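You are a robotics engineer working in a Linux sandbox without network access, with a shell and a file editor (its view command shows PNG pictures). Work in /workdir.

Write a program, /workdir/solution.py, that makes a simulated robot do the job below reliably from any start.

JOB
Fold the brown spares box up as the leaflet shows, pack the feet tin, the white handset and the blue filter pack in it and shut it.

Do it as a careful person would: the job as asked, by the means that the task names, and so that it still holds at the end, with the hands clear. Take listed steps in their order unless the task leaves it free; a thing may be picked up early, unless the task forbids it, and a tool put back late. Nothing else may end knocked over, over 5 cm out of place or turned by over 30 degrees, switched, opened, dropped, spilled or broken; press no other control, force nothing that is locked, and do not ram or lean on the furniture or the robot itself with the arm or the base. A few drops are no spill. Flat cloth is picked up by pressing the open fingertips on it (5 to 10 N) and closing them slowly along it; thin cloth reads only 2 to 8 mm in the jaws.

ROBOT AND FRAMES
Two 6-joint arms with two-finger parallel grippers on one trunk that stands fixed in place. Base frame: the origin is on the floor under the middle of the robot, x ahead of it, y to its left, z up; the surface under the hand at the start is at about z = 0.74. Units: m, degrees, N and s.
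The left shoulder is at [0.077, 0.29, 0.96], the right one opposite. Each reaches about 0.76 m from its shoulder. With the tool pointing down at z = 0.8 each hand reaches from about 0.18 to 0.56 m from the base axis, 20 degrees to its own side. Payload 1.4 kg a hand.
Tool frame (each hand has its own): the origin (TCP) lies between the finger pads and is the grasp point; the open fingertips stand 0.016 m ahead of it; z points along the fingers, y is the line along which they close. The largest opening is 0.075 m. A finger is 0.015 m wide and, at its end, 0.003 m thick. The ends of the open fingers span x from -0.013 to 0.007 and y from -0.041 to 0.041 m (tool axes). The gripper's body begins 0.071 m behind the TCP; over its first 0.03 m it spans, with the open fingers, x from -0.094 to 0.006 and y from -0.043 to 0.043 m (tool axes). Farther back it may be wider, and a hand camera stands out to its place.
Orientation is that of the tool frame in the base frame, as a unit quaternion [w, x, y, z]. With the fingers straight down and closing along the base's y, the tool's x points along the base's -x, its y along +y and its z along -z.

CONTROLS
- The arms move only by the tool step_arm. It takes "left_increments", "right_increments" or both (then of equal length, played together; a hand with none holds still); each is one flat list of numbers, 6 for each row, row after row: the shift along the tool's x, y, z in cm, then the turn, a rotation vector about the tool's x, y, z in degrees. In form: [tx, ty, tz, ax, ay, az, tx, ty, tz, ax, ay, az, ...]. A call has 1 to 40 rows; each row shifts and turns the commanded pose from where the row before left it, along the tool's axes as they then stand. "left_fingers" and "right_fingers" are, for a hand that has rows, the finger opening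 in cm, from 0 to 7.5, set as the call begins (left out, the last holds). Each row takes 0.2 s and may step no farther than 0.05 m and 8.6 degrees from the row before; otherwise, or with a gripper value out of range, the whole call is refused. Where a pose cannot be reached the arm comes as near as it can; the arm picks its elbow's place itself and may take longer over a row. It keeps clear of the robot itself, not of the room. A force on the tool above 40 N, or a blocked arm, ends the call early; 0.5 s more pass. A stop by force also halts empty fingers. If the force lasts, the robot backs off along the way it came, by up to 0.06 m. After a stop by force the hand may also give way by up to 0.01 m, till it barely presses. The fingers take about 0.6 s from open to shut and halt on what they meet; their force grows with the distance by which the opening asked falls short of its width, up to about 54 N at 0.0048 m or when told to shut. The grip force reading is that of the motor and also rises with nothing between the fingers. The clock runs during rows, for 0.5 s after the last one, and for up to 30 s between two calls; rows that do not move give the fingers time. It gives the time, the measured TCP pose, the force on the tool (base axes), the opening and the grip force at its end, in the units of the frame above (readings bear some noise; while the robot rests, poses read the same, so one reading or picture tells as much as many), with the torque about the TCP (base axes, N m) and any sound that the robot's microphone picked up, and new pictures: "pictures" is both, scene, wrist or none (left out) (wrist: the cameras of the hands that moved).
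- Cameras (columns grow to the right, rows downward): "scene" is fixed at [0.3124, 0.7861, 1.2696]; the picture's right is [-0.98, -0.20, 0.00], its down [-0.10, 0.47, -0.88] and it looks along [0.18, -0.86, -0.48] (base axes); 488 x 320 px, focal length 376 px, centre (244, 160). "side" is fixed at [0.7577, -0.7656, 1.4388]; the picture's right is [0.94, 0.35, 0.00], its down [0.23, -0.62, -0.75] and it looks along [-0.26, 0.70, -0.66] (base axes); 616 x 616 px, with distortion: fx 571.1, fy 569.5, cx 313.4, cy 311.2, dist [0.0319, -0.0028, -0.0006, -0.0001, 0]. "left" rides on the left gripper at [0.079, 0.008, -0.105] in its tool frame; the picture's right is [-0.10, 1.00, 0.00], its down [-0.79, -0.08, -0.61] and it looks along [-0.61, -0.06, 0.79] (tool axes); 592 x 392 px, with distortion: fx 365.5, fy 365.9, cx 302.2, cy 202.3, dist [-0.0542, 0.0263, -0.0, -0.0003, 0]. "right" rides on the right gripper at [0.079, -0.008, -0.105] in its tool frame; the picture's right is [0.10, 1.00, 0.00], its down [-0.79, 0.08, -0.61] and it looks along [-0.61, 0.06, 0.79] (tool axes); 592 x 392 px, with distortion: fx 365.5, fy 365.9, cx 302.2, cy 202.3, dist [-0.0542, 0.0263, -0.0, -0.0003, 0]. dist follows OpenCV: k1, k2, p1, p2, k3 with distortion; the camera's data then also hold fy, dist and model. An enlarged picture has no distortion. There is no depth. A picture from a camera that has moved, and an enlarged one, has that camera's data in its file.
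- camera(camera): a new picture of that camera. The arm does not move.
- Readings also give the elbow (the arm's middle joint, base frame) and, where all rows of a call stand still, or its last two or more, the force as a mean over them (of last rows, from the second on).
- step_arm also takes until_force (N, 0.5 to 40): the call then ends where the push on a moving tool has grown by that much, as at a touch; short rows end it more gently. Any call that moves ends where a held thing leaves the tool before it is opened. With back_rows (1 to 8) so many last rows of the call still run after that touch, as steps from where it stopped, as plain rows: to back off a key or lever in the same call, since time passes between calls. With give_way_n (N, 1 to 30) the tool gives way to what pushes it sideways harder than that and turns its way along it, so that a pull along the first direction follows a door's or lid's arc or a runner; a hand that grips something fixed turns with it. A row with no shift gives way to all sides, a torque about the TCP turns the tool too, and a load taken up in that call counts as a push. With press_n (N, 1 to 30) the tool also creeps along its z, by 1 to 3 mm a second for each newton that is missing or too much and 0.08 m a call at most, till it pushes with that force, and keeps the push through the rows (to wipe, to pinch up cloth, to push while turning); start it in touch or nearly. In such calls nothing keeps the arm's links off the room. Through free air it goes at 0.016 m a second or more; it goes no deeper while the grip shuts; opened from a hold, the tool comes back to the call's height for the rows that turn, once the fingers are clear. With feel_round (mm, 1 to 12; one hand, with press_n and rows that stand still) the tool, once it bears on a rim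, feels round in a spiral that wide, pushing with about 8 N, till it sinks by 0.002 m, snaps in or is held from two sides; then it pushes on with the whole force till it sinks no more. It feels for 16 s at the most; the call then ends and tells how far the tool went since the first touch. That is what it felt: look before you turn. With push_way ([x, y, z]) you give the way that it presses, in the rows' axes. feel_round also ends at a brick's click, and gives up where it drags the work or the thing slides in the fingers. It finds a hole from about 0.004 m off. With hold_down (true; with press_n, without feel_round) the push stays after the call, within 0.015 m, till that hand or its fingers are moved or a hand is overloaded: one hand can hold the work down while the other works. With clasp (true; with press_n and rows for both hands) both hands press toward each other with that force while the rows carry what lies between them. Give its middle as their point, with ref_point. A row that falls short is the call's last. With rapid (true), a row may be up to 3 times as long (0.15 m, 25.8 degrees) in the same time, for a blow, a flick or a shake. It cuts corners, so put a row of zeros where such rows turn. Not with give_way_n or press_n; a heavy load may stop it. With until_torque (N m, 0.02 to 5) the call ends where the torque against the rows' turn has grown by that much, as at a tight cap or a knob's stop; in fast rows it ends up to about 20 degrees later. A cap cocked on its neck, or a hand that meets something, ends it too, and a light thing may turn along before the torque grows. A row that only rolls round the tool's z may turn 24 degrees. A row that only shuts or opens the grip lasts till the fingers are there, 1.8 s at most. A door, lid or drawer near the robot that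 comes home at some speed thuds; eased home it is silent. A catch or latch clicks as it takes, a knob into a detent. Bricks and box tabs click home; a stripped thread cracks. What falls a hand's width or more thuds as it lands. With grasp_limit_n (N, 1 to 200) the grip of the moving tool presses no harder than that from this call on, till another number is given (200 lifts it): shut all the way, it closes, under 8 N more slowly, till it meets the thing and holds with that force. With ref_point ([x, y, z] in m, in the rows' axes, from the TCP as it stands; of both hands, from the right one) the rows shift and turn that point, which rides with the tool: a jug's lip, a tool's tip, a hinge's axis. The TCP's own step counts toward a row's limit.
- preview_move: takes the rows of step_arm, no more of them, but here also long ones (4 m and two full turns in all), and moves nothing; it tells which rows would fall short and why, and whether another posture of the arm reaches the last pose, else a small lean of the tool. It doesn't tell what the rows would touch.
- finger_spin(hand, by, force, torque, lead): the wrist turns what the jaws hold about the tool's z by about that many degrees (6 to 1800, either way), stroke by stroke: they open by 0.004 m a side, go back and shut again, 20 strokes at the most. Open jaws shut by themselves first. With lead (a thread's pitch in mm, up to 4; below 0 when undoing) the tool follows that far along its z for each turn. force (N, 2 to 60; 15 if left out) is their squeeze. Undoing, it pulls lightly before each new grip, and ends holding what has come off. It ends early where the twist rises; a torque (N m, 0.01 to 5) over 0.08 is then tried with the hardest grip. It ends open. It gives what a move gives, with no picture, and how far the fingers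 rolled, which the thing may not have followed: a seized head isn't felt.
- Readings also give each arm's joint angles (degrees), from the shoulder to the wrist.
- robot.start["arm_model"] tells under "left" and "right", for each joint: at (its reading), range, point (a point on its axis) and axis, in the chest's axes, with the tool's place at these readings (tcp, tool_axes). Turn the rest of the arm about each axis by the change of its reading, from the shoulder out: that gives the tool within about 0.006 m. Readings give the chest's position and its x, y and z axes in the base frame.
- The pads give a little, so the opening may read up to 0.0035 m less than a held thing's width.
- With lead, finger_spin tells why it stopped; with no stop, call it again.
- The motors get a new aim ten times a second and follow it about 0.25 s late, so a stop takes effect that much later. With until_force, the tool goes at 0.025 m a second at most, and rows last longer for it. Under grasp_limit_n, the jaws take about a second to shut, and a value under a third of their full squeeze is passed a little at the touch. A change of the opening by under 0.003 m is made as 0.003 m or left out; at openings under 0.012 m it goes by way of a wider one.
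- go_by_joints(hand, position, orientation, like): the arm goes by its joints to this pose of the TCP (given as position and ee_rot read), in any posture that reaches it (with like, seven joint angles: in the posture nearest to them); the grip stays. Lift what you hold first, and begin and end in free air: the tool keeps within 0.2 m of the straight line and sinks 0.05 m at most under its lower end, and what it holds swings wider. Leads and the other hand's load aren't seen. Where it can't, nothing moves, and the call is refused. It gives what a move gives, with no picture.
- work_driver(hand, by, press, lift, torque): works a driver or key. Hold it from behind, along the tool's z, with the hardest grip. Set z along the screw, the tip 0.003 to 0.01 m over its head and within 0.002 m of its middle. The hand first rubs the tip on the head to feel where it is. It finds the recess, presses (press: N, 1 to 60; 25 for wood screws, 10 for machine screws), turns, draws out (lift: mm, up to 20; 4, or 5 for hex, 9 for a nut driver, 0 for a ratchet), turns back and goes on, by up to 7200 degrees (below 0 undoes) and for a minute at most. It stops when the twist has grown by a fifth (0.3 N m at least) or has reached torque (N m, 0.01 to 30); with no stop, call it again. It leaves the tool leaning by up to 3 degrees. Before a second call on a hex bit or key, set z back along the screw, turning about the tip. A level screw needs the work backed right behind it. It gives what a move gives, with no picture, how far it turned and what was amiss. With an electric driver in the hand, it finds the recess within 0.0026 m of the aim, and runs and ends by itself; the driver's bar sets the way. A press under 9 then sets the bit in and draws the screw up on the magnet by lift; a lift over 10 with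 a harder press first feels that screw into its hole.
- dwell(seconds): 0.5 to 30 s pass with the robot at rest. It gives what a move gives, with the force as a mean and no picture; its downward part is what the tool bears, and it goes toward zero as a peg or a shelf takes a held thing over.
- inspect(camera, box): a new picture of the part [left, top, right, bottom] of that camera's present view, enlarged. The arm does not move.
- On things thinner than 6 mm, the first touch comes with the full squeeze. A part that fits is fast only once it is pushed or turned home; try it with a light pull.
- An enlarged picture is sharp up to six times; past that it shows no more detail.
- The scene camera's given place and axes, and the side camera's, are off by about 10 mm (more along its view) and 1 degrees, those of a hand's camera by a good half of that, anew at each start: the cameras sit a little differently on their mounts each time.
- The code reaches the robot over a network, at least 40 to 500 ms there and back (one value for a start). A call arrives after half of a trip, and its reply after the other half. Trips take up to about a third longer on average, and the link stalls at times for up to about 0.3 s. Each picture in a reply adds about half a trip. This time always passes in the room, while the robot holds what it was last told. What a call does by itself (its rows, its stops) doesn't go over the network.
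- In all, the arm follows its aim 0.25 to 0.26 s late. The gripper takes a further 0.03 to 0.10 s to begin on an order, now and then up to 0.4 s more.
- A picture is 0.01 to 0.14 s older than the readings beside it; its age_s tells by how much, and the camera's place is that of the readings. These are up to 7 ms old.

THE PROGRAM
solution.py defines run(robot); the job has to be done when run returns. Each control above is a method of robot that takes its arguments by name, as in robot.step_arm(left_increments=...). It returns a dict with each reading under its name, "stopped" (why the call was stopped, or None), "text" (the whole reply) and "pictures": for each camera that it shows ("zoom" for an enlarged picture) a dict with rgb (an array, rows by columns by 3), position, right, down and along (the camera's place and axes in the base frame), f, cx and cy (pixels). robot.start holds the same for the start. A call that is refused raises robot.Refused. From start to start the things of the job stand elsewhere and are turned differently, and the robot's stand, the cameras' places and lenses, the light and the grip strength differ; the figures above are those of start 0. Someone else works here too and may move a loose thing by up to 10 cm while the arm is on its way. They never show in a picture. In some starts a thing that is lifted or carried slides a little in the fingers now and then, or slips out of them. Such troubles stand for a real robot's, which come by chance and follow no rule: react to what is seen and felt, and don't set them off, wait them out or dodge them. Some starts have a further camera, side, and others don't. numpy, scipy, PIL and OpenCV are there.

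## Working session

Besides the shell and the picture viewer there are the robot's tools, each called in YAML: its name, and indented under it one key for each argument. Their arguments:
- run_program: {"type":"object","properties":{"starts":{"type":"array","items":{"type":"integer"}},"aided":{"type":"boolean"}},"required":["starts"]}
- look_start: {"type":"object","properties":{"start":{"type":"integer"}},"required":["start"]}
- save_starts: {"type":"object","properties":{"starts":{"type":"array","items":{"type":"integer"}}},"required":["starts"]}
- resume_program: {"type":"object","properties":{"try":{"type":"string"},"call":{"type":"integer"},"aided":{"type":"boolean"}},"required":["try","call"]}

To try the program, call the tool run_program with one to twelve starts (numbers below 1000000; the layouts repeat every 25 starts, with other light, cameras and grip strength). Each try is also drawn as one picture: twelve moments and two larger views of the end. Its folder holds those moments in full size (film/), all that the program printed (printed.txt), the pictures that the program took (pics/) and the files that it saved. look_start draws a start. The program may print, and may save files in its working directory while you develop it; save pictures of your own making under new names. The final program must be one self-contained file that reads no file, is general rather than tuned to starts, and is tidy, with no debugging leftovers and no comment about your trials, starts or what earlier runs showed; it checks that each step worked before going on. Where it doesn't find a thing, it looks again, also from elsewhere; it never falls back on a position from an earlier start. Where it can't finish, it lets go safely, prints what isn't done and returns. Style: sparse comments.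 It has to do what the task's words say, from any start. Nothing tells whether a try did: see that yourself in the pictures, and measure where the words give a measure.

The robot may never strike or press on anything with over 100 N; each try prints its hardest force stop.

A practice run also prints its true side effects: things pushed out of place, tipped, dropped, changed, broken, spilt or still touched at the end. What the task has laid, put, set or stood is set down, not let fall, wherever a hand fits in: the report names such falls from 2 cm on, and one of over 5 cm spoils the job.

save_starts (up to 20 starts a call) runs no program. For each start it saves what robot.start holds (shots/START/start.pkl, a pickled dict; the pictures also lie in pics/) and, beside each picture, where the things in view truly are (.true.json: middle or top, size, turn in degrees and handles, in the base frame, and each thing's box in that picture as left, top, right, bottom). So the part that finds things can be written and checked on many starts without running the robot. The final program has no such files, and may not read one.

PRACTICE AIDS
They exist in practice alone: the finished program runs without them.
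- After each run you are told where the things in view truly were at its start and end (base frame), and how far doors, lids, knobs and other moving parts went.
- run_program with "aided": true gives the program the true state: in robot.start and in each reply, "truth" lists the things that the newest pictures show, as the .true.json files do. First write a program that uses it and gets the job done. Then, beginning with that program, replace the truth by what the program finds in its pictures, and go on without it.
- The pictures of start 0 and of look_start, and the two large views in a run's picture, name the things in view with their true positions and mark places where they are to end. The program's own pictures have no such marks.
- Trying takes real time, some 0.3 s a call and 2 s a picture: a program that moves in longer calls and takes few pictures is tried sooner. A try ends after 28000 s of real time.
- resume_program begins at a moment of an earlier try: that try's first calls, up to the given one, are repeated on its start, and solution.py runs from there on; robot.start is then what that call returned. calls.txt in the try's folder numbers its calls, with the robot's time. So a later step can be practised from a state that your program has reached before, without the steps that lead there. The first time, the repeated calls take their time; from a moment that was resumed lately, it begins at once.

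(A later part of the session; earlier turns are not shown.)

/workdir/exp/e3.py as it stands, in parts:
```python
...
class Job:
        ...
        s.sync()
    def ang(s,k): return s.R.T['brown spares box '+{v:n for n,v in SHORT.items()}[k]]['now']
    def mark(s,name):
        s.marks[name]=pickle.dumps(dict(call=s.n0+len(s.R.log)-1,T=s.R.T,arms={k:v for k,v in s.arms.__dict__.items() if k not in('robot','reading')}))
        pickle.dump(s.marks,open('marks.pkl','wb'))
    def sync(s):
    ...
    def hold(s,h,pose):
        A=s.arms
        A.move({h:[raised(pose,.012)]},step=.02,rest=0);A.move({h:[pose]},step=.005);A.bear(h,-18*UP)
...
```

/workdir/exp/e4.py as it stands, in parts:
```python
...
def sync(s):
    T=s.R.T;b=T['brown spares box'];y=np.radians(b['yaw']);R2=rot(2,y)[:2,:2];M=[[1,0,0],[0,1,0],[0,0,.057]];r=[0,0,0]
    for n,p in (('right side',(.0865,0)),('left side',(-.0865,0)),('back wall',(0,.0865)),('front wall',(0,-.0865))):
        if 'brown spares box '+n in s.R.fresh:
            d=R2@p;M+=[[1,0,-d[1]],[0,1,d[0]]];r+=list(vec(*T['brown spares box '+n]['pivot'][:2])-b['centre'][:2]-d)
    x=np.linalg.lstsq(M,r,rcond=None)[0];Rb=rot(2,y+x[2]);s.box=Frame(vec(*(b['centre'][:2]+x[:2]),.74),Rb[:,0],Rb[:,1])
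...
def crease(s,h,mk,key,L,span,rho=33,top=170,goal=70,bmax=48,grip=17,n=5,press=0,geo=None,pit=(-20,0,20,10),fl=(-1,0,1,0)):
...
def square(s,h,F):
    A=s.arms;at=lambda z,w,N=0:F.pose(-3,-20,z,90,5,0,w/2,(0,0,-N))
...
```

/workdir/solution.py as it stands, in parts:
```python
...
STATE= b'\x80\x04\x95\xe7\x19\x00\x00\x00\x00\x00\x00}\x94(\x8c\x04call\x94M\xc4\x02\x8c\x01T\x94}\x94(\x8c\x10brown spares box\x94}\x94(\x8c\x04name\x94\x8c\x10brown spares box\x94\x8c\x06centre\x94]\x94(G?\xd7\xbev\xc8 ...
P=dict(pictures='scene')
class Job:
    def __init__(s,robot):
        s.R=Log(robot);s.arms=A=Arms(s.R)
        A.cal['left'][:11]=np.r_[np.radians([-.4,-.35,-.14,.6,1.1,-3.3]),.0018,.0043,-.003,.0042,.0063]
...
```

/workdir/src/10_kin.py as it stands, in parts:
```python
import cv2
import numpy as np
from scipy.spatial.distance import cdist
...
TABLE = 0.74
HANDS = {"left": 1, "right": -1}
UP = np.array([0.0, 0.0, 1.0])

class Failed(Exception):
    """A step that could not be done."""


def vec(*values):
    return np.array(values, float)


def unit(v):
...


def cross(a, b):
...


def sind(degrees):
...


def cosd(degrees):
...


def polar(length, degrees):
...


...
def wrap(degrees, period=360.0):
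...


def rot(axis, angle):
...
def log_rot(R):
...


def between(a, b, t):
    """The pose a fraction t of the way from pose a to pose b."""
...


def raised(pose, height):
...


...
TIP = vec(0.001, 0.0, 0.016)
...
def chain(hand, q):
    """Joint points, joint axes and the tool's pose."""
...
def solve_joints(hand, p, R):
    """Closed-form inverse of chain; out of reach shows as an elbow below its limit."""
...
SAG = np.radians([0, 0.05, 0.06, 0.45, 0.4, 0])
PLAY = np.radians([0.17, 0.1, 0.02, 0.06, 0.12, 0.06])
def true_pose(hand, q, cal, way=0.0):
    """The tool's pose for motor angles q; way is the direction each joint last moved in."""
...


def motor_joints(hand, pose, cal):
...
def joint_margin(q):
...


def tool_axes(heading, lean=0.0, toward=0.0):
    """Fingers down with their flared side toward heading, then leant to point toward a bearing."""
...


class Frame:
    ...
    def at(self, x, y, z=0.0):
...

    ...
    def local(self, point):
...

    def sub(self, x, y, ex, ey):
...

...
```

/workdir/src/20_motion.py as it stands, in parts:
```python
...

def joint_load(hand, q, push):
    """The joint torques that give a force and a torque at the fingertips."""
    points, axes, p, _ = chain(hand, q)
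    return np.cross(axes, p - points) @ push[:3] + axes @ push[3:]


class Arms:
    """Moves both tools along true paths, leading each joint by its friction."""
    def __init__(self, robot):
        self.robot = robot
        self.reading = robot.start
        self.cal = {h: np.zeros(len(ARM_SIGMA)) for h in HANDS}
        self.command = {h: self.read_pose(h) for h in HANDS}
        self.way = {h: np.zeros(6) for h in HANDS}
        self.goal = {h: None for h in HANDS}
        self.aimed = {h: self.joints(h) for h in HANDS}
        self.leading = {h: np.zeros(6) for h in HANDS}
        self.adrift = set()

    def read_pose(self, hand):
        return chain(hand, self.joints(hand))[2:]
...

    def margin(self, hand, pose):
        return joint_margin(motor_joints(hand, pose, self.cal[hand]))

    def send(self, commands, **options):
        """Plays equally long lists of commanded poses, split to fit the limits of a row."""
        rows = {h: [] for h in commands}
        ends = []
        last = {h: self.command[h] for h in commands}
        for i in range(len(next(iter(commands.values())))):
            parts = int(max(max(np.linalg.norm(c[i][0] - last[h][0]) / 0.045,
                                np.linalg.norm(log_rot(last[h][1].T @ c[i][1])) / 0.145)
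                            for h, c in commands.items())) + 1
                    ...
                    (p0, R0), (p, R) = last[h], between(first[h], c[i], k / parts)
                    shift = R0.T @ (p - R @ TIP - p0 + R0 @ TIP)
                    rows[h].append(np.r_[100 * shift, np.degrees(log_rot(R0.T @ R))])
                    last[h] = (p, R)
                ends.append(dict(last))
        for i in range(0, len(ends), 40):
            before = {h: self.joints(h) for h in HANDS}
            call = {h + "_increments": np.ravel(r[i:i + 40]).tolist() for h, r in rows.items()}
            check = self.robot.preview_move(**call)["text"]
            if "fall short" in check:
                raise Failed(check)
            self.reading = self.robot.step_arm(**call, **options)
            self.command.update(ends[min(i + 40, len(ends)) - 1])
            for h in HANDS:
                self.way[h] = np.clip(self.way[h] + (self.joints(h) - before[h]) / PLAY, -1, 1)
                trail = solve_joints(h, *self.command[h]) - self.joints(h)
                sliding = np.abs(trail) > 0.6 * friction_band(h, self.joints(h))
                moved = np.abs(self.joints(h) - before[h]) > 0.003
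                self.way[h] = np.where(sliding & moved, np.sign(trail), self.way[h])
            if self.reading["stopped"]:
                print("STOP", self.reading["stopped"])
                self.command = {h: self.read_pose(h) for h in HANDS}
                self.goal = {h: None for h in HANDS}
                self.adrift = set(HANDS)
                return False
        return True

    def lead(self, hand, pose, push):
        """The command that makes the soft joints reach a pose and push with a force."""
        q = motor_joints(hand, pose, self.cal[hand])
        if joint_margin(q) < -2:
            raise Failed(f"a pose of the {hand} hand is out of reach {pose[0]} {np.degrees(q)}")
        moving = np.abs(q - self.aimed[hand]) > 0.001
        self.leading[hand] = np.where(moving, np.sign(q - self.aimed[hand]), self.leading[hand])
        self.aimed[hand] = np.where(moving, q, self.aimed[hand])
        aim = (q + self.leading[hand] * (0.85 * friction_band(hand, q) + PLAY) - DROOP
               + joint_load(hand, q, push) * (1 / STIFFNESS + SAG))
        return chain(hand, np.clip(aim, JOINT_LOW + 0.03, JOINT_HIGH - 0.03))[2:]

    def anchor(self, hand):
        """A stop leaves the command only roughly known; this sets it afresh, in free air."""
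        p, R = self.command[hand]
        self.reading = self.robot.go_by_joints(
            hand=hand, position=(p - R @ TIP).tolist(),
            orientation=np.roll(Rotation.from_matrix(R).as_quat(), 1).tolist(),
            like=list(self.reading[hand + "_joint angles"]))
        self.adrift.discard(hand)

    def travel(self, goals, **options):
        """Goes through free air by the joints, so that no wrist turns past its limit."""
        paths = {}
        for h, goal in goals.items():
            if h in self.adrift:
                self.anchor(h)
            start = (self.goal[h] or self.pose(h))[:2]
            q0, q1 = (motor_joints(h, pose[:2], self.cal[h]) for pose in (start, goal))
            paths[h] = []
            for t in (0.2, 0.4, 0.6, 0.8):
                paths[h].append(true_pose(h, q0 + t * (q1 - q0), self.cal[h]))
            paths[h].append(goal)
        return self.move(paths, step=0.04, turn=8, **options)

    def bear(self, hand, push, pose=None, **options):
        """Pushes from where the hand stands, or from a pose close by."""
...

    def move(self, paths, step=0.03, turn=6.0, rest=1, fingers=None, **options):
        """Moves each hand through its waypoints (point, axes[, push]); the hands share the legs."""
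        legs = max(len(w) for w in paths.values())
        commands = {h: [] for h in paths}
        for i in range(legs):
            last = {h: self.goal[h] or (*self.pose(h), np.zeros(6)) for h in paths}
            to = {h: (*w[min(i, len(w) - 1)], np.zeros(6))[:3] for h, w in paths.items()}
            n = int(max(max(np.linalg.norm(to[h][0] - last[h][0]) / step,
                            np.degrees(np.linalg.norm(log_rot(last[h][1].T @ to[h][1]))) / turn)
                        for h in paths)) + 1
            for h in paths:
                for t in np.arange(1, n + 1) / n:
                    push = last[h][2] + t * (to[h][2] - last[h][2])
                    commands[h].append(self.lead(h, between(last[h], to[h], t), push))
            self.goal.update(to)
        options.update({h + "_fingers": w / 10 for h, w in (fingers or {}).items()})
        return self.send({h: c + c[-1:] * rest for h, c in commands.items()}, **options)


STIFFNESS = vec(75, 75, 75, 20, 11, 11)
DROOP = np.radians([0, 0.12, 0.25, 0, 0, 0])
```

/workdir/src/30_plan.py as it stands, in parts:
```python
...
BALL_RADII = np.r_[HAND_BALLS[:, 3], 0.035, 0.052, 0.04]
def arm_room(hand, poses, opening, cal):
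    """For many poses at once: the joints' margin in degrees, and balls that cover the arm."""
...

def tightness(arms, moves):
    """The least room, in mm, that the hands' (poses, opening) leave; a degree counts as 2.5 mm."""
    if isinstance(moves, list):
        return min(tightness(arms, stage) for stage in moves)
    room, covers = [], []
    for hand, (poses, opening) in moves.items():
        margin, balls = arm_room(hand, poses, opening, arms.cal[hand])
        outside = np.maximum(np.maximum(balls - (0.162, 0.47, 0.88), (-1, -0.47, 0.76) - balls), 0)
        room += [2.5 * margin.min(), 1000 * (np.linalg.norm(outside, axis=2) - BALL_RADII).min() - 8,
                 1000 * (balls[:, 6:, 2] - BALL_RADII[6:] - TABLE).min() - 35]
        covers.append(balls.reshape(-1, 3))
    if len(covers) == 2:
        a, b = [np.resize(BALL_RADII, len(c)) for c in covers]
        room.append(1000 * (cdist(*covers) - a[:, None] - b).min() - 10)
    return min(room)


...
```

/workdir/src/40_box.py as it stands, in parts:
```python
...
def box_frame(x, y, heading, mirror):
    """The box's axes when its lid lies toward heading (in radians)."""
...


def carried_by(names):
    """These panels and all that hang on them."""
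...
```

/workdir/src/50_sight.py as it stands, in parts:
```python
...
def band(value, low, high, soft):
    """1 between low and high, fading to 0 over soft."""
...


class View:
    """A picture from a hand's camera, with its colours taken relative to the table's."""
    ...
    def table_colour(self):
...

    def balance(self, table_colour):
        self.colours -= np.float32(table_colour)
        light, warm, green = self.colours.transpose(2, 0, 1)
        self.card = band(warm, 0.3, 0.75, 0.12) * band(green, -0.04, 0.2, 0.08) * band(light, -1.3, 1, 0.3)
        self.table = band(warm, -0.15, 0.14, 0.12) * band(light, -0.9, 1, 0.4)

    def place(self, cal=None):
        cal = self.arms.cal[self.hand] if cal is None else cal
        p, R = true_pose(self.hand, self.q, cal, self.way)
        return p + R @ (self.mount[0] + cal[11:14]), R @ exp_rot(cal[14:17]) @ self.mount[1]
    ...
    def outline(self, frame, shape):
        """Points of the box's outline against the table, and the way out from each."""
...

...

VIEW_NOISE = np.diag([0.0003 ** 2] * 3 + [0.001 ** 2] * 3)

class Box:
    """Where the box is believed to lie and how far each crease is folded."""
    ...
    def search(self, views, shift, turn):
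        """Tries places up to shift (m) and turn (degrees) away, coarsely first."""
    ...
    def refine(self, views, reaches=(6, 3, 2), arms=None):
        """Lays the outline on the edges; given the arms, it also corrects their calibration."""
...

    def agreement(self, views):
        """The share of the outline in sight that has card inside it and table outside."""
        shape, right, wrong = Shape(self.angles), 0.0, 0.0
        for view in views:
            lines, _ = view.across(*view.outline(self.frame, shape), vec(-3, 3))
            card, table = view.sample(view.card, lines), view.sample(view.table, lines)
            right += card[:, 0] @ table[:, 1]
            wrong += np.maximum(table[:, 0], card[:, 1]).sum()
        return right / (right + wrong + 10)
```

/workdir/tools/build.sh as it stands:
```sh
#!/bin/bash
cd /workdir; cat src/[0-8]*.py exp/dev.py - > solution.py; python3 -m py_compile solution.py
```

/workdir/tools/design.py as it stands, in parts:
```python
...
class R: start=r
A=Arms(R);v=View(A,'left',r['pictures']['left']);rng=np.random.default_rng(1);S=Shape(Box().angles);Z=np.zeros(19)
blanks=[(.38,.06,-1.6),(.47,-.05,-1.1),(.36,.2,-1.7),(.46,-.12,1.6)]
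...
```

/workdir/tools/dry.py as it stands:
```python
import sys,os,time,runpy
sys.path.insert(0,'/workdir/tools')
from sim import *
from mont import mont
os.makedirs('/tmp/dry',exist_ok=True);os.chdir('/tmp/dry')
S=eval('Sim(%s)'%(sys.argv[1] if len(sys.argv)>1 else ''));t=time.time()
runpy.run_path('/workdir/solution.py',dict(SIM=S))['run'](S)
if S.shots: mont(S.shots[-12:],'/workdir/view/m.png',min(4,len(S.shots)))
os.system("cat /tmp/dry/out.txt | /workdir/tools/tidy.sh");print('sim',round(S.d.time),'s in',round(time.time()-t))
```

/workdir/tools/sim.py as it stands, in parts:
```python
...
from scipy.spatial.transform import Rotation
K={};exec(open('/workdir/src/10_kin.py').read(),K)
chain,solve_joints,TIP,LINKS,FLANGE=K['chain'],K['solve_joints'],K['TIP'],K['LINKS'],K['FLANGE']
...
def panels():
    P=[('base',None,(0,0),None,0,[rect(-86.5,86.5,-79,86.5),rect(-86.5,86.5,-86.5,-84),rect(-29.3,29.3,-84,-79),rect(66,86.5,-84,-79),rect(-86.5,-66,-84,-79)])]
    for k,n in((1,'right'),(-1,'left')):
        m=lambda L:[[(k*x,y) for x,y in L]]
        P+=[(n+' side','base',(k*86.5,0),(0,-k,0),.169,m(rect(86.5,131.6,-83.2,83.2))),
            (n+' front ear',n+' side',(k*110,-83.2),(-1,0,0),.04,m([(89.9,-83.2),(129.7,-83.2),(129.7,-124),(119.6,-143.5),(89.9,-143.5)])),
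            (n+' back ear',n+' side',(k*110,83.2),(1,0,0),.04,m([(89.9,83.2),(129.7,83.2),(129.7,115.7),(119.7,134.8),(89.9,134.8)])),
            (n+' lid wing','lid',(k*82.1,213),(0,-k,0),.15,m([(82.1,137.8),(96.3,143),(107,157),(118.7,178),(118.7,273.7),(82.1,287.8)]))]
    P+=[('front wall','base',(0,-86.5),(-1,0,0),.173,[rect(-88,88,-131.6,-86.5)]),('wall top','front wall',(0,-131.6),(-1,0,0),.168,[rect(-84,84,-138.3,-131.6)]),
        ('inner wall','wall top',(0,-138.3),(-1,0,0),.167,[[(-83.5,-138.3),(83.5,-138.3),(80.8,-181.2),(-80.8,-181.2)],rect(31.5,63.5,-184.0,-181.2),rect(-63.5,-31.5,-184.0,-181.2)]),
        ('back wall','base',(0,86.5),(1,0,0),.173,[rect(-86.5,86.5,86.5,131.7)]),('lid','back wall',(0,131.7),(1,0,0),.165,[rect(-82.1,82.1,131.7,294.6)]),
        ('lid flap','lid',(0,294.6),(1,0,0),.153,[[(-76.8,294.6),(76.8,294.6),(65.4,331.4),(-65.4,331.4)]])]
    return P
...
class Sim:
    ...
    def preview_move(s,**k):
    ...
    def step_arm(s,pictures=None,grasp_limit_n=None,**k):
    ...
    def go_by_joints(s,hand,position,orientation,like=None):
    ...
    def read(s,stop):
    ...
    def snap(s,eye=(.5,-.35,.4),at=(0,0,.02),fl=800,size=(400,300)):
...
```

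```bash
cd /workdir; python3 - <<'E'
s=open('src/10_kin.py').read()
s=s.replace("import cv2\n","from types import SimpleNamespace\n\nimport cv2\n")
s=s.replace('''class Failed(Exception):
    """A step that could not be done."""
''','''class Failed(Exception):
    """A step of the job could not be done."""


class Hindered(Exception):
    """A move could not be made or was stopped; the step may be tried again."""
''')
open('src/10_kin.py','w').write(s)

s=open('src/20_motion.py').read()
tail=s[s.index("STIFFNESS = vec"):];s=s[:s.index("\n\nSTIFFNESS = vec")]
s=s.replace("def joint_load(",tail.rstrip()+"\nNO_PUSH = np.zeros(6)\n\n\ndef joint_load(")
s=s.replace('''    def margin(self, hand, pose):
        return joint_margin(motor_joints(hand, pose, self.cal[hand]))

''','')
s=s.replace("        self.adrift = set()\n","        self.adrift = set()\n        self.heard = \"\"\n")
s=s.replace("def send(self, commands, **options):","def send(self, commands, insist=False, **options):")
s=s.replace('''            check = self.robot.preview_move(**call)["text"]
            if "fall short" in check:
                raise Failed(check)
            self.reading = self.robot.step_arm(**call, **options)
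''','''            check = "" if insist else self.robot.preview_move(**call)["text"]
            if "fall short" in check:
                self.goal.update(dict.fromkeys(commands))
                raise Hindered(check)
            self.reading = self.robot.step_arm(**call, **options)
            self.heard += self.reading.get("heard") or ""
''')
s=s.replace('''                print("STOP", self.reading["stopped"])
''','').replace('''                return False
        return True
''','''                raise Hindered(self.reading["stopped"])
''')
s=s.replace('''        if joint_margin(q) < -2:
            raise Failed(f"a pose of the {hand} hand is out of reach {pose[0]} {np.degrees(q)}")''','''        if joint_margin(q) < -4:
            raise Hindered(f"a pose is out of the {hand} hand's reach")''')
s=s.replace('''        p, R = self.command[hand]
        self.reading = self.robot.go_by_joints(
            hand=hand, position=(p - R @ TIP).tolist(),
            orientation=np.roll(Rotation.from_matrix(R).as_quat(), 1).tolist(),
            like=list(self.reading[hand + "_joint angles"]))
        self.adrift.discard(hand)''','''        p, R = self.command[hand]
        try:
            self.reading = self.robot.go_by_joints(
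                hand=hand, position=(p - R @ TIP).tolist(),
                orientation=np.roll(Rotation.from_matrix(R).as_quat(), 1).tolist(),
                like=list(self.reading[hand + "_joint angles"]))
        except self.robot.Refused:
            return
        self.adrift.discard(hand)''')
i=s.index("    def move(self")
s=s[:i]+'''    def move(self, paths, step=0.03, turn=6.0, rest=1, fingers=None, **options):
        """Moves each hand through its waypoints (point, axes[, push]); the hands share the legs."""
        commands = {h: [] for h in paths}
        last = {h: self.goal[h] or (*self.pose(h), NO_PUSH) for h in paths}
        for i in range(max(len(w) for w in paths.values())):
            to = {h: (*w[min(i, len(w) - 1)], NO_PUSH)[:3] for h, w in paths.items()}
            n = int(max(max(np.linalg.norm(to[h][0] - last[h][0]) / step,
                            np.degrees(np.linalg.norm(log_rot(last[h][1].T @ to[h][1]))) / turn)
                        for h in paths)) + 1
            for h in paths:
                for t in np.arange(1, n + 1) / n:
                    push = last[h][2] + t * (to[h][2] - last[h][2])
                    commands[h].append(self.lead(h, between(last[h], to[h], t), push))
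            last = to
        self.goal.update(last)
        options.update({h + "_fingers": float(np.clip(fingers, 0, 75)) / 10
                        for h in paths if fingers is not None})
        self.send({h: c + c[-1:] * rest for h, c in commands.items()}, **options)
'''
s=s.replace("        return self.move(","        self.move(")
open('src/20_motion.py','w').write(s)

s=open('src/30_plan.py').read()
i=s.index("def tightness")
s=s[:i]+'''def finger_points(pose, opening):
    """Points along the fingers' outer edges."""
    up = np.arange(0.0, 71.0, 5.0)
    thickness, flare = np.interp(up, (0, 27, 66), (2, 6.5, 23)), np.interp(up, (0, 50, 70), (6, 56, 95))
    lines = [np.c_[x, side * (y + opening / 2), -up] for side in (1, -1)
             for x, y in ((6 + 0 * up, thickness), (-flare, np.minimum(thickness, 5)))]
    return pose[0] + np.concatenate(lines) @ pose[1].T / 1000


def room_in_box(frame, pose, opening):
    """How far the fingers stay from the walls, in mm."""
    points = frame.local(finger_points(pose, opening))
    return np.min((81, 77) - np.abs(points[points[:, 2] < WALL + 7, :2]), initial=50)


def led_poses(hand, poses):
    """The commands lie beyond the poses that push hard, and need room as well."""
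    led = []
    for p, R, *push in poses:
        if push and np.abs(push[0]).max() > 8:
            q = solve_joints(hand, p, R)
            led.append(chain(hand, q + joint_load(hand, q, push[0]) / STIFFNESS)[2:])
    return led


def tightness(arms, obstacles, stage):
    """The least room, in mm, that the hands' (poses, opening) leave; a degree counts as 2.5 mm."""
    if not isinstance(stage, dict):
        return stage
    room, covers = [], []
    for hand, (poses, opening) in stage.items():
        margin, balls = arm_room(hand, poses + led_poses(hand, poses), opening, arms.cal[hand])
        margin[len(poses):] += 4
        plinth = np.maximum(np.maximum(balls - (0.162, 0.47, 0.88), (-1, -0.47, 0.76) - balls), 0)
        room += [2.5 * margin.min(), 1000 * (np.linalg.norm(plinth, axis=2) - BALL_RADII).min() - 8,
                 1000 * (balls[:len(poses), 2:, 2] - BALL_RADII[2:] - TABLE).min()]
        covers.append(balls.reshape(-1, 3))
        if len(obstacles):
            body = balls[:len(poses), 2:].reshape(-1, 3) + arms.cal[hand][6:9]
            room.append(1000 * (cdist(body, obstacles).min(1) - np.resize(BALL_RADII[2:], len(body))).min())
    if len(covers) == 2:
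        a, b = [np.resize(BALL_RADII, len(c)) for c in covers]
        room.append(1000 * (cdist(*covers) - a[:, None] - b).min() - 10)
    return min(room)


def choose(arms, obstacles, stages, ranges, rng, enough=25.0):
    """Picks the values that leave the arms most room in all the stages that they give.

    A range is (low, liked, high, cost of straying) or a dict of options and their costs.
    """
    bounds = [(0, 0, len(r) - 1e-6, 0) if isinstance(r, dict) else r for r in ranges.values()]
    low, liked, high, weight = np.array(bounds, float).T

    def judged(x):
        cost = weight @ ((x - liked) / np.maximum(high - liked, liked - low).clip(1e-6)) ** 2
        choice = SimpleNamespace(**dict(zip(ranges, x)))
        for (name, options), value in zip(ranges.items(), x):
            if isinstance(options, dict):
                option = list(options)[int(value)]
                setattr(choice, name, option)
                cost += options[option]
        choice.room = min(tightness(arms, obstacles, stage) for stage in stages(choice))
        return cost - min(choice.room, enough), x, choice

    tried = [judged(liked)]
    if tried[0][2].room >= enough:
        return tried[0][2]
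    tried += [judged(x) for x in rng.uniform(low, high, (25 * len(low), len(low)))]
    for spread, kept in ((0.25, 12), (0.2, 8), (0.15, 4), (0.1, 2), (0.06, 1), (0.03, 1)):
        tried = sorted(tried, key=lambda t: t[0])[:kept]
        for i in np.arange(12 * len(low)) % kept:
            change = spread * (high - low) * rng.normal(size=len(low)) * (rng.random(len(low)) < 0.5)
            tried[i] = min(tried[i], judged(np.clip(tried[i][1] + change, low, high)), key=lambda t: t[0])
    return tried[0][2]
'''
open('src/30_plan.py','w').write(s)
E
cat > src/60_work.py <<'E'


# ---------------------------------------------------------------- working at the table

# Places of the left hand (x, y, z, heading, lean, toward) that show the table and the arm's errors.
SURVEY = ((0.30, 0.20, 0.95, 70, 0, 0), (0.34, 0.18, 0.85, 40, 30, 90), (0.33, 0.35, 0.87, 30, 35, -100),
          (0.27, 0.15, 0.85, 25, 30, -85), (0.36, 0.21, 0.85, 5, 30, 70), (0.38, 0.28, 0.95, 0, 10, 0),
          (0.30, 0.25, 0.95, -50, 0, 0), (0.27, 0.16, 0.85, -60, 35, -125), (0.31, 0.31, 0.86, -80, 30, -55),
          (0.29, 0.20, 0.92, -100, 30, 5), (0.42, 0.23, 0.87, -125, 35, 15), (0.36, 0.13, 0.85, -125, 30, -70),
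          (0.30, 0.30, 0.95, -100, 0, 0))
HARD = 200


def other(hand):
    return "left" if hand == "right" else "right"


class Worker:
    """Looks, plans, moves and tries again."""

    def __init__(self, robot):
        self.arms, self.box = Arms(robot), Box()
        self.rng = np.random.default_rng(0)
        self.obstacles = np.zeros((0, 3))
        self.balances = {}

    @property
    def front_hand(self):
        return "left" if self.box.mirror > 0 else "right"

    @property
    def back_hand(self):
        return other(self.front_hand)

    def views_from(self, poses):
        self.arms.travel(poses, fingers=75, rest=2, pictures="wrist")
        views = [View(self.arms, hand, self.arms.reading["pictures"][hand]) for hand in poses]
        for view in views:
            if view.hand in self.balances:
                view.balance(*self.balances[view.hand])
        return views

    def survey(self):
        """Finds the blank and calibrates both arms on its outline."""
        views = []
        for x, y, z, heading, lean, toward in SURVEY:
            views += self.views_from({hand: (vec(x, k * y, z), tool_axes(k * heading, lean, k * toward))
                                      for hand, k in HANDS.items()})
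        for hand in HANDS:
            self.balances[hand] = camera_balance([view for view in views if view.hand == hand])
        for view in views:
            view.balance(*self.balances[view.hand])
        self.box.discover(views, self.arms)
        return views

    def look(self, *creases):
        """Finds the box again from both sides and measures these creases."""
        middle = self.box.frame.at(0, 60)
        views = self.views_from({hand: (vec(middle[0] - 0.08, middle[1] + k * 0.29, 0.93), tool_axes(-60 * k))
                                 for hand, k in HANDS.items()})
        self.box.follow(views, creases)
        return views

    def plan(self, stages, **ranges):
        choice = choose(self.arms, self.obstacles, stages, ranges, self.rng)
        if choice.room < -5:
            raise Hindered("the hands have no room there")
        return choice

    def plan_held(self, work, spot, **ranges):
        """Plans the (poses, opening) of one hand while the other presses on the card, with y in spot."""
        frame = self.box.frame

        def stages(c):
            c.hold = frame.pose(c.hold_x, c.hold_y, 2, c.hold_heading, c.hold_lean_x, c.hold_lean_y,
                                push=(0, 0, -18))
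            inside = [room_in_box(frame, c.hold, 0) + 20] if abs(c.hold_y) < HALF else []
            return [{c.hand: work(c), other(c.hand): ([c.hold], 0)}] + inside

        return self.plan(stages, hold_x=(-25, 0, 45, 2), hold_y=spot, hold_heading=(60, 180, 300, 1),
                         hold_lean_x=(-30, 0, 10, 3), hold_lean_y=(-35, 0, 35, 3), **ranges)

    def go(self, hand, *poses, **options):
        self.arms.move({hand: list(poses)}, **options)

    def squeeze(self, hand, opening, force=HARD):
        self.go(hand, self.arms.goal[hand], fingers=opening, grasp_limit_n=force, rest=2)

    def begin_held(self, c, start, opening):
        """Brings one hand to its start and presses the card down with the other."""
        holder = other(c.hand)
        self.arms.travel({holder: raised(c.hold, 0.1)}, fingers=0, grasp_limit_n=HARD, rest=0)
        self.go(holder, raised(c.hold, 0.012), step=0.02, rest=0)
        self.go(holder, c.hold[:2], step=0.005)
        self.arms.bear(holder, c.hold[2])
        self.arms.travel({c.hand: start}, fingers=opening, grasp_limit_n=HARD, rest=0)

    def withdraw(self, hand):
        """Lets go and lifts the hand clear of the work."""
        arms = self.arms
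        for _ in range(3):
            p, R = arms.pose(hand)
            height = max(TABLE + 0.1 - p[2], 0.0)
            if height < 0.01 and arms.goal[hand]:
                return
            try:
                holding = arms.opening(hand) > 1.5 and arms.reading[hand + "_finger_force"] > 2
                arms.bear(hand, NO_PUSH, insist=True, fingers=arms.opening(hand) + 25 if holding else None)
                back = p - 0.3 * height * R[:, 2]
                self.go(hand, (back, R), (vec(*back[:2], p[2] + height), R), insist=True, rest=0)
                return
            except Hindered:
                continue

    def clear(self):
        """Frees both hands, the one that holds the work down last."""
        arms = self.arms
        for hand in sorted(HANDS, key=lambda h: -arms.goal[h][2][2] if arms.goal[h] else 0):
            self.withdraw(hand)
            p, R = arms.pose(hand)
            if np.linalg.norm(p - arms.pose(other(hand))[0]) < 0.25:
                try:
                    self.go(hand, (p + (0, 0.07 * HANDS[hand], 0.01), R), insist=True, rest=0)
                except Hindered:
                    continue

    def repeat(self, what, step, done, creases=(), tries=4, will_do=None):
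        """Does a step and looks, until it is done."""
        for _ in range(tries):
            if done():
                return
            try:
                step()
            except Hindered as why:
                print(f"{what}: {why}")
            self.clear()
            self.look(*creases)
        if not (will_do or done)():
            raise Failed(what)
E
cat > src/70_fold.py <<'E'


# ---------------------------------------------------------------- folding

class Folder(Worker):
    """The single moves that fold the box."""

    def crease_frame(self, name):
        """Axes on a crease that lies on the table: x out along its panel, y along the crease."""
        panel = PANELS[name]
        out = cross(UP, panel.axis)[:2]
        return self.box.frame.sub(*panel.hinge[:2], out, (0, 1) if out[0] else (-1, 0))

    def slide(self, place):
        """Slides the blank along under the fingertips of both hands."""
        start, mirror = self.box.place, self.box.mirror
        change = np.r_[place[:2] - start[:2], wrap(place[2] - start[2], 2 * np.pi)]

        def pose(c, t, z=CARD, press=0.0, pull=0.0):
            here, ahead = (box_frame(*(start + change * u), mirror).at(c.x, c.y, z) for u in (t, t + 0.1))
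            force = pull * unit(ahead - here) - press * UP
            return here, tool_axes(c.heading, c.lean, c.toward), np.r_[force, 0, 0, 0]

        plans = {hand: self.plan(lambda c: [{hand: ([pose(c, 0, 70), pose(c, 1, 70), pose(c, 1)], 0)}],
                                 x=(-20, 30, 60, 2), y=spot, heading=(-70, 0, 70, 4), lean=(0, 0, 45, 15),
                                 toward=(-70, 0, 70, 0))
                 for hand, spot in ((self.front_hand, (-55, -30, 10, 2)), (self.back_hand, (180, 230, 270, 2)))}

        def both(*points, **options):
            self.arms.move({h: [pose(c, *point) for point in points] for h, c in plans.items()}, **options)

        self.arms.travel({h: pose(c, 0, 80) for h, c in plans.items()}, fingers=0, grasp_limit_n=HARD)
        both((0, 12), rest=0)
        both((0, CARD), (0, CARD, 8), step=0.004)
        both(*[(t, CARD, 8, 5) for t in (0.1, 0.4, 0.7, 1.0)], step=0.008)
        both((1, CARD), (1, 15), (1, 100))

    def pinch(self, name, length, along, top, pitch=(-20, 0, 20, 10), inside=48, headings=(90, -90)):
        """One fingertip presses just inside a crease while the other lifts the panel by its edge."""
        arms, frame, angle = self.arms, self.crease_frame(name), self.box.angles[name]
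        if name == "inner":
            frame, angle = frame.sub(-RIDGE / 2, 0, (1, 0), (0, 1)), angle + self.box.angles["ridge"]

        def stages(c):
            poses = [frame.pose(-back, c.y, z, c.heading, roll, c.pitch, width / 2, (0, 0, -press))
                     for back, z, roll, width, press in ((22, 70, 0, 75, 0), (22, 3, -2, 75, 20),
                                                         (22, 3, 33, 55, 25), (inside, 3, 33, 15, 25))]
            return [{c.hand: (poses, 75)}]

        nearest = self.back_hand if PANELS[name].parent == "lid" else self.front_hand
        c = self.plan(stages, hand={nearest: 0, other(nearest): 1}, heading=dict.fromkeys(headings, 0),
                      y=along, pitch=pitch)
        hand = c.hand

        def pose(tip, roll, width, press=0.0, share=1.0):
            return frame.pose(*tip, c.heading, roll, c.pitch, width / 2, (0, 0, -press), share)

        def inner_tip():
            p, R = arms.pose(hand)
            closing = R[:, 1] * np.sign(R[:, 1] @ frame.axes[:, 0])
            return np.r_[frame.local(p - closing * arms.opening(hand) / 2000)[:2], floor + CARD]

        def span(roll):
            rise = length * sind(angle) + back * sind(roll) - (back + edge) * sind(first)
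            return back * cosd(roll) + np.sqrt(max(length ** 2 - rise ** 2, 0)) + CARD / 2 * sind(angle)

        flat, steep = angle < 10, angle > 50
        floor = 6 * abs(sind(c.pitch))
        edge = max(length * cosd(angle), 0) + CARD / 2 * sind(angle)
        tip = vec(-min(69 - edge, 22 if flat else inside), c.y, floor + 1)
        first, last = 2 if steep else -2, 27 if flat or name == "inner" else 33
        arms.travel({hand: pose(tip + 80 * UP, first, 75)}, fingers=75, rest=0)
        self.go(hand, pose(tip + 12 * UP, first, 75))
        self.go(hand, pose(tip, first, 75), step=0.004)
        press = pose(tip, first, 75, 20, 0.1 if flat else 1.0 if steep else 0.7)[2]
        arms.bear(hand, press)
        tip = inner_tip()
        arms.bear(hand, press, pose(tip, first, edge - tip[0]), rest=2, fingers=edge - tip[0] - 8,
                  grasp_limit_n=17 if flat else 12)
        tip, back = inner_tip(), arms.opening(hand) - edge
        try:
            for rolls in np.array_split(np.linspace(first, last, 6)[1:], 1 if angle < 25 else 2):
                self.go(hand, *[pose(tip, roll, span(roll) - 3, 25) for roll in rolls], turn=8,
                        fingers=span(rolls[-1]) - 6)
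            least = max(back * sind(top) / sind(top - last) + 4, 12)
            while angle >= 25 and arms.opening(hand) > least + 3:
                before = arms.opening(hand)
                width = max(before - 9, least)
                self.go(hand, pose(tip, last, width, 25), fingers=width)
                if arms.opening(hand) > before - 3:
                    break
        except Hindered:
            tip = inner_tip()
        widths = np.linspace(arms.opening(hand), 75, 4)[1:]
        for roll, width, press in zip((0.65 * last, 0.3 * last, 0), widths, (17, 17, 8)):
            self.go(hand, pose(tip, roll, width, press), fingers=width, turn=8, rest=0)
        self.go(hand, pose(tip, 0, 75), pose(tip + 12 * UP, 0, 75), pose(tip + 95 * UP, 0, 75), rest=0)

    def push_side(self, k, force):
        """Pushes a raised side inward; with force, right over and down to set its crease."""
        frame, angle = self.crease_frame(("side", k)), self.box.angles["side", k]
        if force:
            sweep = [(80, 1), (100, 3), (120, 4), (135, 5)]
            presses = [(142, 10), (148, 17), (154, force - 3), (160, force)]
        else:
            sweep, presses = [(75, 0), (90, 1)], []

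        def pose(c, a, push=0.0):
            x, z = polar(38, a) + polar(3, a - 90) + (0, 2)
            fx, fz = polar(push, min(a + 100, 258))
            return frame.pose(x, c.y, z, c.heading, c.lean, c.pitch, push=(fx, 0, fz))

        def start(c, z):
            return frame.pose(WALL * cosd(angle) + 17, c.y, z, c.heading, c.lean, c.pitch)

        c = self.plan_held(lambda c: ([start(c, 85), start(c, 22), pose(c, *(sweep + presses)[-1])], 0),
                           (160, 185, 230, 3), hand={self.front_hand: 0}, heading={90: 0, -90: 0},
                           y=(-35, -20, 0, 2), lean=(-20, -15, 20, 8), pitch=(-10, 0, 20, 8))
        self.begin_held(c, start(c, 85), 0)
        self.go(c.hand, start(c, 22), rest=0)
        self.go(c.hand, *[pose(c, a, push) for a, push in sweep], step=0.006)
        for a, push in presses:
            self.go(c.hand, pose(c, a, push), rest=2)
        self.go(c.hand, *[pose(c, a) for a, _ in (sweep + presses[:1])[::-1]], pose(c, 65),
                raised(pose(c, 65), 0.06), step=0.015, rest=0)

    def sweep_ear(self, k, end, top):
        """Sweeps an ear round, nearly flat against its side, so that it springs back square."""
        frame = self.box.frame.sub(k * HALF, end * EAR_HINGE, (-k, 0), (0, end))
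        slant, angle = 40 * cosd(self.box.angles["side", k]), self.box.angles["ear", k, end]
        radius = 36 if end == BACK else 42

        def pose(c, a, gap=0.0, push=0.0):
            heading, normal = c.heading + c.turn * a, polar(1, -a)
            finger = frame.local(finger_points(frame.pose(0, 0, 24, heading, c.lean_x, c.lean_y), 0))
            lead = (finger[finger[:, 2] < WALL + 1, :2] @ normal).max() + CARD / 2 + gap
            x, y = polar(radius, 90 - a) - lead * normal - (slant, 0)
            return frame.pose(x, y, 24, heading, c.lean_x, c.lean_y, push=(*(push * normal), 0))

        def work(c):
            return [raised(pose(c, angle, 9), 0.06), pose(c, angle, 9), pose(c, 90), pose(c, top)], 0

        hand = self.back_hand if end == BACK else self.front_hand
        c = self.plan_held(work, (-45, -25 * end, 45, 2), hand={hand: 0},
                           heading=(35, 70, 110, 4) if k == NEAR else (90, 150, 200, 3),
                           turn=(-0.75, 0, 0, 2), lean_x=(-30, 0, 25, 6), lean_y=(-35, -10, 15, 6))
        self.begin_held(c, raised(pose(c, angle, 9), 0.06), 0)
        self.go(hand, pose(c, angle, 9), step=0.015, rest=0)
        self.go(hand, *[pose(c, a, push=0.9) for a in np.linspace(angle, top, 12)], step=0.012)
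        self.go(hand, *[pose(c, a) for a in (150, 120, 95, 75)], raised(pose(c, 75), 0.07), rest=0)

    def plan_front(self, poses, opening):
        return self.plan_held(lambda c: (poses, opening), (10, 35, 50, 2), hand={self.front_hand: 0})

    def crease_ridge(self):
        """Raises the front wall, then bends it at its top crease with the jaws right up to that."""
        frame, hand = self.crease_frame("front"), self.front_hand
        wall, ridge, inner = (self.box.angles[name] for name in ("front", "ridge", "inner"))

        def held(angle, lean, beyond, lift=0.0, seat=0.0):
            x, z = polar(WALL, angle) + polar(beyond, 90 + lean) + (0, CARD / 2)
            fx, fz = polar(lift, angle + 90) - polar(seat, 90 + lean)
            return frame.pose(x, -15, z, 90, lean, push=(fx, 0, fz))

        def at_edge(beyond):
            x, z = polar(WALL, wall) + polar(RIDGE, wall + ridge) + polar(beyond, wall + ridge + inner)
            return frame.pose(x, -15, max(z + 2, 15), 90, first)

        def go(*poses, **options):
            self.go(hand, *poses, step=0.008, rest=2, **options)

        first = np.clip(wall + ridge + inner - 90, -50, 15)
        c = self.plan_front([at_edge(30), held(88, 15, 36), held(35, 12, 65), held(0, 18, 2)], 26)
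        self.begin_held(c, raised(at_edge(60), 0.07), 24)
        self.go(hand, at_edge(60), step=0.015, rest=0)
        go(at_edge(30))
        self.squeeze(hand, 0, 15)
        if not 1.2 < self.arms.opening(hand) < 6:
            raise Hindered("the jaws missed the inner wall")
        go(*[held(a, max(lean, first), 36, 1.5)
             for a, lean in ((12, -48), (25, -40), (45, -22), (65, -2), (86, 13)) if a > wall])
        go(held(65, -8, 36), held(42, -28, 36))
        self.squeeze(hand, 26)
        go(held(42, -28, 2))
        self.squeeze(hand, 0)
        go(*[held(42 - 40 * t, -28 + 46 * t, 2, seat=4) for t in (0.25, 0.5, 0.75, 1)])
        go(held(0, 18, 2, seat=7), fingers=7)
        self.squeeze(hand, 0)
        go(held(20, 16, 3), held(35, 12, 3))
        self.squeeze(hand, 30)
        self.go(hand, held(35, 12, 75), step=0.015, rest=0)

    def roll_front(self):
        """Stands the front wall up, rolls it over the ears and presses its tabs into their slots."""
        frame, hand = self.crease_frame("front"), self.front_hand

        def behind(angle, lean, width, push=0.0, height=37):
            x, z = polar(height, angle) + polar(CARD / 2, angle - 90) + (0, CARD / 2)
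            fx, fz = polar(push, angle + 90)
            return frame.pose(x, -15, z, 90, lean, 0, -width / 2, (fx, 0, fz))

        def astride(angle, width, z, press=0.0):
            x = CARD / 2 + 1.5 * z * cosd(angle)
            return frame.pose(x, -15, z, 90, 0, 0, -width / 2, (0, 0, -press), -1)

        def on_ridge(z):
            return frame.pose(-5, -5, z, 130)

        def go(*poses, **options):
            self.go(hand, *poses, step=0.008, rest=2, **options)

        start = frame.pose(65, -15, 30, 90, -50, 0, -37)
        c = self.plan_front([start, behind(83, -50, 75), astride(81, 45, 28), on_ridge(50)], 45)
        self.begin_held(c, raised(start, 0.07), 75)
        self.go(hand, start, behind(max(self.box.angles["front"] - 15, 6), -50, 75))
        go(behind(50, -50, 75, 1), behind(70, -50, 75, 2.5), behind(83, -50, 75, 3))
        for lean, width in ((-50, 62), (-50, 50), (-40, 45)):
            go(behind(81, lean, width, 2.5), fingers=width, grasp_limit_n=20)
        go(behind(81, -20, 45, 1, 28), astride(81, 45, 28, 6))
        for angle, width, z in ((83, 35, 20), (86, 25, 17), (88, 16, 17)):
            go(astride(angle, width, z, 9), fingers=width)
        go(astride(90, 10, 12), fingers=0, grasp_limit_n=HARD)
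        for width in (13, 6, 13, 6, 10, 13, 50):
            self.squeeze(hand, width)
        self.go(hand, astride(90, 10, 65), step=0.015, rest=0)
        self.go(hand, on_ridge(60), fingers=0, rest=2)
        self.go(hand, on_ridge(50), step=0.004)
        for force in (10, 18, 25):
            self.arms.bear(hand, -force * UP, rest=2)

    def raise_lid(self):
        """Sets the flap's crease, then lifts the lid by it, pulling so that the back wall folds."""
        frame, hand = self.box.frame, self.back_hand
        angle = self.box.angles["back"] + self.box.angles["lid"]
        first = np.clip(angle + self.box.angles["flap"] - 80, -30, 20)

        def pose(c, a, lean, beyond=18.0, pull=0.0, out=0.0):
            y, z = polar(WALL + LID, a) + polar(beyond, 90 + lean) + (HALF + out, CARD / 2)
            return frame.pose(c.x, y, z, 180, c.lean_x, lean, push=(0, *polar(pull, a + 11)))

        def work(c):
            return [raised(pose(c, angle, first, out=18), 0.07), pose(c, angle, first, out=18), pose(c, 0, 24),
                    pose(c, 45, 20), pose(c, c.top, c.last)], 40

        c = self.plan_held(work, (-25, -15, 10, 2), hand={hand: 0}, x=(-20, 0, 30, 2), top=(65, 82, 82, 8),
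                           last=(5, 15, 20, 2), lean_x=(-25, 0, 0, 4))
        self.begin_held(c, raised(pose(c, angle, first, out=18), 0.07), 40)
        self.go(hand, pose(c, angle, first, out=18), step=0.015)
        self.go(hand, pose(c, angle, first), step=0.008, rest=0)
        self.go(hand, pose(c, angle, first), fingers=0, grasp_limit_n=20, rest=4)
        if not 1.2 < self.arms.opening(hand) < 8:
            raise Hindered("the jaws missed the flap")
        if angle < 10:
            self.go(hand, *[pose(c, 0, lean) for lean in np.linspace(first, 24, 5)], grasp_limit_n=HARD)
        self.go(hand, *[pose(c, a, np.interp(a, (0, 45, c.top), (24, 20, c.last)), pull=4)
                        for a in np.linspace(angle + 8, c.top, 8)], step=0.012, grasp_limit_n=25)
        self.go(hand, pose(c, 60, 15), pose(c, 48, 12), pose(c, 36, 5), step=0.012)
        self.squeeze(hand, 44)
        self.go(hand, pose(c, 36, 5, 70), pose(c, 36, 5, 70, out=60), rest=0)

    def shut_lid(self):
        """One hand swings the lid over, then backs the box while the other tucks the flap in."""
        arms, frame, back, front = self.arms, self.box.frame, self.back_hand, self.front_hand
        angle, flap = self.box.angles["back"] + 0.8 * self.box.angles["lid"], self.box.angles["flap"]

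        def hinge(a):
            return polar(WALL, min(a, 90)) + (HALF, CARD / 2)

        def under(c, a, gap=6.0, push=0.8):
            lean = np.interp(a, (35, 90), (-45, c.lean))
            along = max(270 + lean, 180 + a)
            y, z = hinge(a) + polar(LID, a) + polar(38 - a / 8, along) + polar(gap, along + 90)
            return frame.pose(c.x, y, z, 180, c.lean_x, lean, push=(0, *polar(push, a + 90)))

        def on_lid(c, a, radius, gap=3.0):
            y, z = hinge(a) + polar(radius, a) + polar(gap, a - 90)
            return frame.pose(c.x, y, z, 180, c.lean_x, c.lean, push=(0, *polar(0.9, a + 90)))

        def backing(c, y, z):
            return frame.pose(10, y, z, 180, c.lean_x, c.lean)

        def on_flap(a, fold, gap=3.5, push=0.0):
            y, z = hinge(a) + polar(LID, a) + polar(21, a + fold) + polar(gap, a + fold - 90)
            return frame.pose(0, y, z, 180, 0, 30, push=(0, *polar(push, a + fold + 90)))

        def work(c):
            return [under(c, angle, 35), under(c, 90), on_lid(c, 120, 140)], 0

        c = self.plan_held(work, (-25, -15, 0, 2), hand={back: 0}, x=(-10, 0, 30, 3),
                           lean=(-40, -20, -15, 4), lean_x=(-25, 0, 0, 4))
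        self.begin_held(c, raised(under(c, angle, 60), 0.08), 0)
        self.go(back, under(c, angle, 60, 0), under(c, angle, 14, 0), step=0.015, rest=0)
        self.go(back, *[under(c, a) for a in np.linspace(angle + 3, 90, 6)], on_lid(c, 105, 140),
                on_lid(c, 120, 143), step=0.012)
        radius = np.linalg.norm(frame.local(arms.pose(back)[0])[1:] - hinge(90))
        self.go(back, on_lid(c, 123, radius))
        arms.bear(front, NO_PUSH)
        self.go(front, raised(c.hold, 0.01), (c.hold[0] + frame.axes @ (0, -0.02, 0.04), c.hold[1]),
                (frame.at(c.hold_x, -80, 75), c.hold[1]), frame.pose(0, -150, 110, 180, 0, 30), rest=0)
        self.go(back, on_lid(c, 137, radius), on_lid(c, 151, radius), step=0.012)
        self.go(front, on_flap(151, flap, 35), on_flap(151, flap, 12), rest=0)
        self.go(front, on_flap(153, flap + 8, push=0.8), step=0.005)
        self.go(back, on_lid(c, 151, radius, 25)[:2], backing(c, HALF + 20, 75), backing(c, HALF + 20, 28), rest=0)
        self.go(back, backing(c, HALF + 5, 28), step=0.005)
        self.go(front, on_flap(158, max(flap + 8, 82), push=1.5), on_flap(162, 99, push=2.5), step=0.005)
        self.go(front, on_flap(166, 103, push=3), on_flap(171, 103, push=3), step=0.005)
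        self.go(front, on_flap(171, 95, 14), frame.pose(0, -95, 100, 180, 0, 20), step=0.01, rest=0)
        self.go(front, frame.pose(0, -55, 100, 180, 0, 10), frame.pose(0, -55, 75, 180, 0, 10), rest=0)
        self.go(front, frame.pose(0, -57, WALL + CARD, 180, 0, 10, push=(0, 0, -5)), step=0.004, rest=2)
E
cat > src/80_job.py <<'E'


# ---------------------------------------------------------------- the job

class Job(Folder):
    def place_blank(self, place):
        def near(slack):
            off = self.box.place - place
            return np.hypot(*off[:2]) < 0.01 * slack and abs(wrap(np.degrees(off[2]))) < 3 * slack

        self.repeat("sliding the blank within reach", lambda: self.slide(place), lambda: near(1),
                    will_do=lambda: near(4))

    def fold_sides(self):
        angles = self.box.angles
        for k in (NEAR, FAR):
            side = "side", k
            self.repeat("raising a side", lambda: self.pinch(side, WALL, (-40, 0, 40, 3), 135),
                        lambda: angles[side] > 50, [side], tries=8)
        for k in (NEAR, FAR):
            side, forces = ("side", k), iter((25, 27, 29))
            self.repeat("setting a side upright", lambda: self.push_side(k, next(forces)),
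                        lambda: angles[side] > 83, carried_by([side]), 3, lambda: angles[side] > 74)

    def fold_ear(self, k, end):
        angles, ear = self.box.angles, ("ear", k, end)
        least, tops = (87, iter(range(182, 210, 7))) if end == BACK else (82, iter(range(172, 200, 7)))
        self.repeat("turning an ear in", lambda: self.sweep_ear(k, end, next(tops)),
                    lambda: angles[ear] > least, [("side", k), ear], will_do=lambda: angles[ear] > least - 8)

    def fold_front(self):
        angles, wall = self.box.angles, ("front", "ridge", "inner")
        self.repeat("lifting the inner wall's edge",
                    lambda: self.pinch("inner", INNER + RIDGE / 2, (-13, -12, -11, 3), 75, (14, 15, 16, 1), 20, [90]),
                    lambda: sum(angles[name] for name in wall) > 21, ["inner"], tries=8)
        for k in (NEAR, FAR):
            self.repeat("setting a side upright", lambda: self.push_side(k, 0),
                        lambda: angles["side", k] > 84, [("side", k)], 1, lambda: True)
        self.repeat("creasing the wall's top", self.crease_ridge, lambda: angles["ridge"] > 35, wall)
        self.arms.heard = ""
        self.repeat("locking the front wall", self.roll_front, lambda: "click" in self.arms.heard, wall)

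    def crease_lid(self):
        angles = self.box.angles
        for k in (NEAR, FAR):
            wing = "wing", k
            self.repeat("folding a wing of the lid", lambda: self.pinch(wing, WING, (200, 226, 252, 3), 170),
                        lambda: angles[wing] > 84, [wing], 7, lambda: angles[wing] > 78)
        self.repeat("folding the lid's flap", lambda: self.pinch("flap", FLAP, (-14, -12, -10, 3), 95, (13, 15, 17, 1), 30, [90]),
                    lambda: angles["flap"] > 28, ["flap"], tries=7)

    def close(self):
        angles, lid = self.box.angles, ("back", "lid", "flap")
        self.repeat("raising the back wall", self.raise_lid, lambda: angles["back"] > 15, lid)
        self.repeat("shutting the lid", self.shut_lid, lambda: angles["back"] + angles["lid"] > 174, lid)
E
cat > exp/dev.py <<'E'


import pickle, traceback, builtins, time
_out=open('out.txt','w')
def print(*a): builtins.print(*a,file=_out,flush=True)
np.set_printoptions(precision=1, suppress=True, linewidth=200)
def short(n): return n if isinstance(n,str) else n[0][0]+'NF'[n[1]<0]+('' if len(n)<3 else 'bf'[n[2]<0])
def true_name(n,m):
    if isinstance(n,str): return {'front':'front wall','ridge':'wall top','inner':'inner wall','back':'back wall','lid':'lid','flap':'lid flap'}.get(n)
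    w='right' if n[1]*m>0 else 'left'
    return {'side':w+' side','wing':w+' lid wing','ear':w+(' back ear' if n[-1]>0 else ' front ear')}.get(n[0])
class Log:
    def __init__(s,robot):
        s._r=robot; s.start=robot.start; s.Refused=robot.Refused; s.T={}; s.fresh=set(); s.log=[('start',{},s.strip(robot.start))]; s.old={}; s.npic=0
    def strip(s,r):
        s.T.update({t['name']:t for t in r.get('truth',[])})
        if 'truth' in r: s.fresh={t['name'] for t in r['truth']}
        return {k:v for k,v in r.items() if k!='pictures'}
    def __getattr__(s,n):
        def f(**k):
            r=getattr(s._r,n)(**k); s.log.append((n,k,s.strip(r)))
            if r.get('heard'): print('   heard',r['heard'])
            if r.get('stopped'): print('   [%d] STOP'%(len(s.log)-1),r['stopped'][:90])
            return r
        return f
    def angles(s,m): return {n:s.T[k]['now'] for n in PANELS if (k:='brown spares box '+str(true_name(n,m))) in s.T}
    def place(s):
        T=s.T;b=T['brown spares box'];y=np.radians(b['yaw']);R2=rot(2,y)[:2,:2];M=[[1,0,0],[0,1,0],[0,0,.057]];r=[0,0,0]
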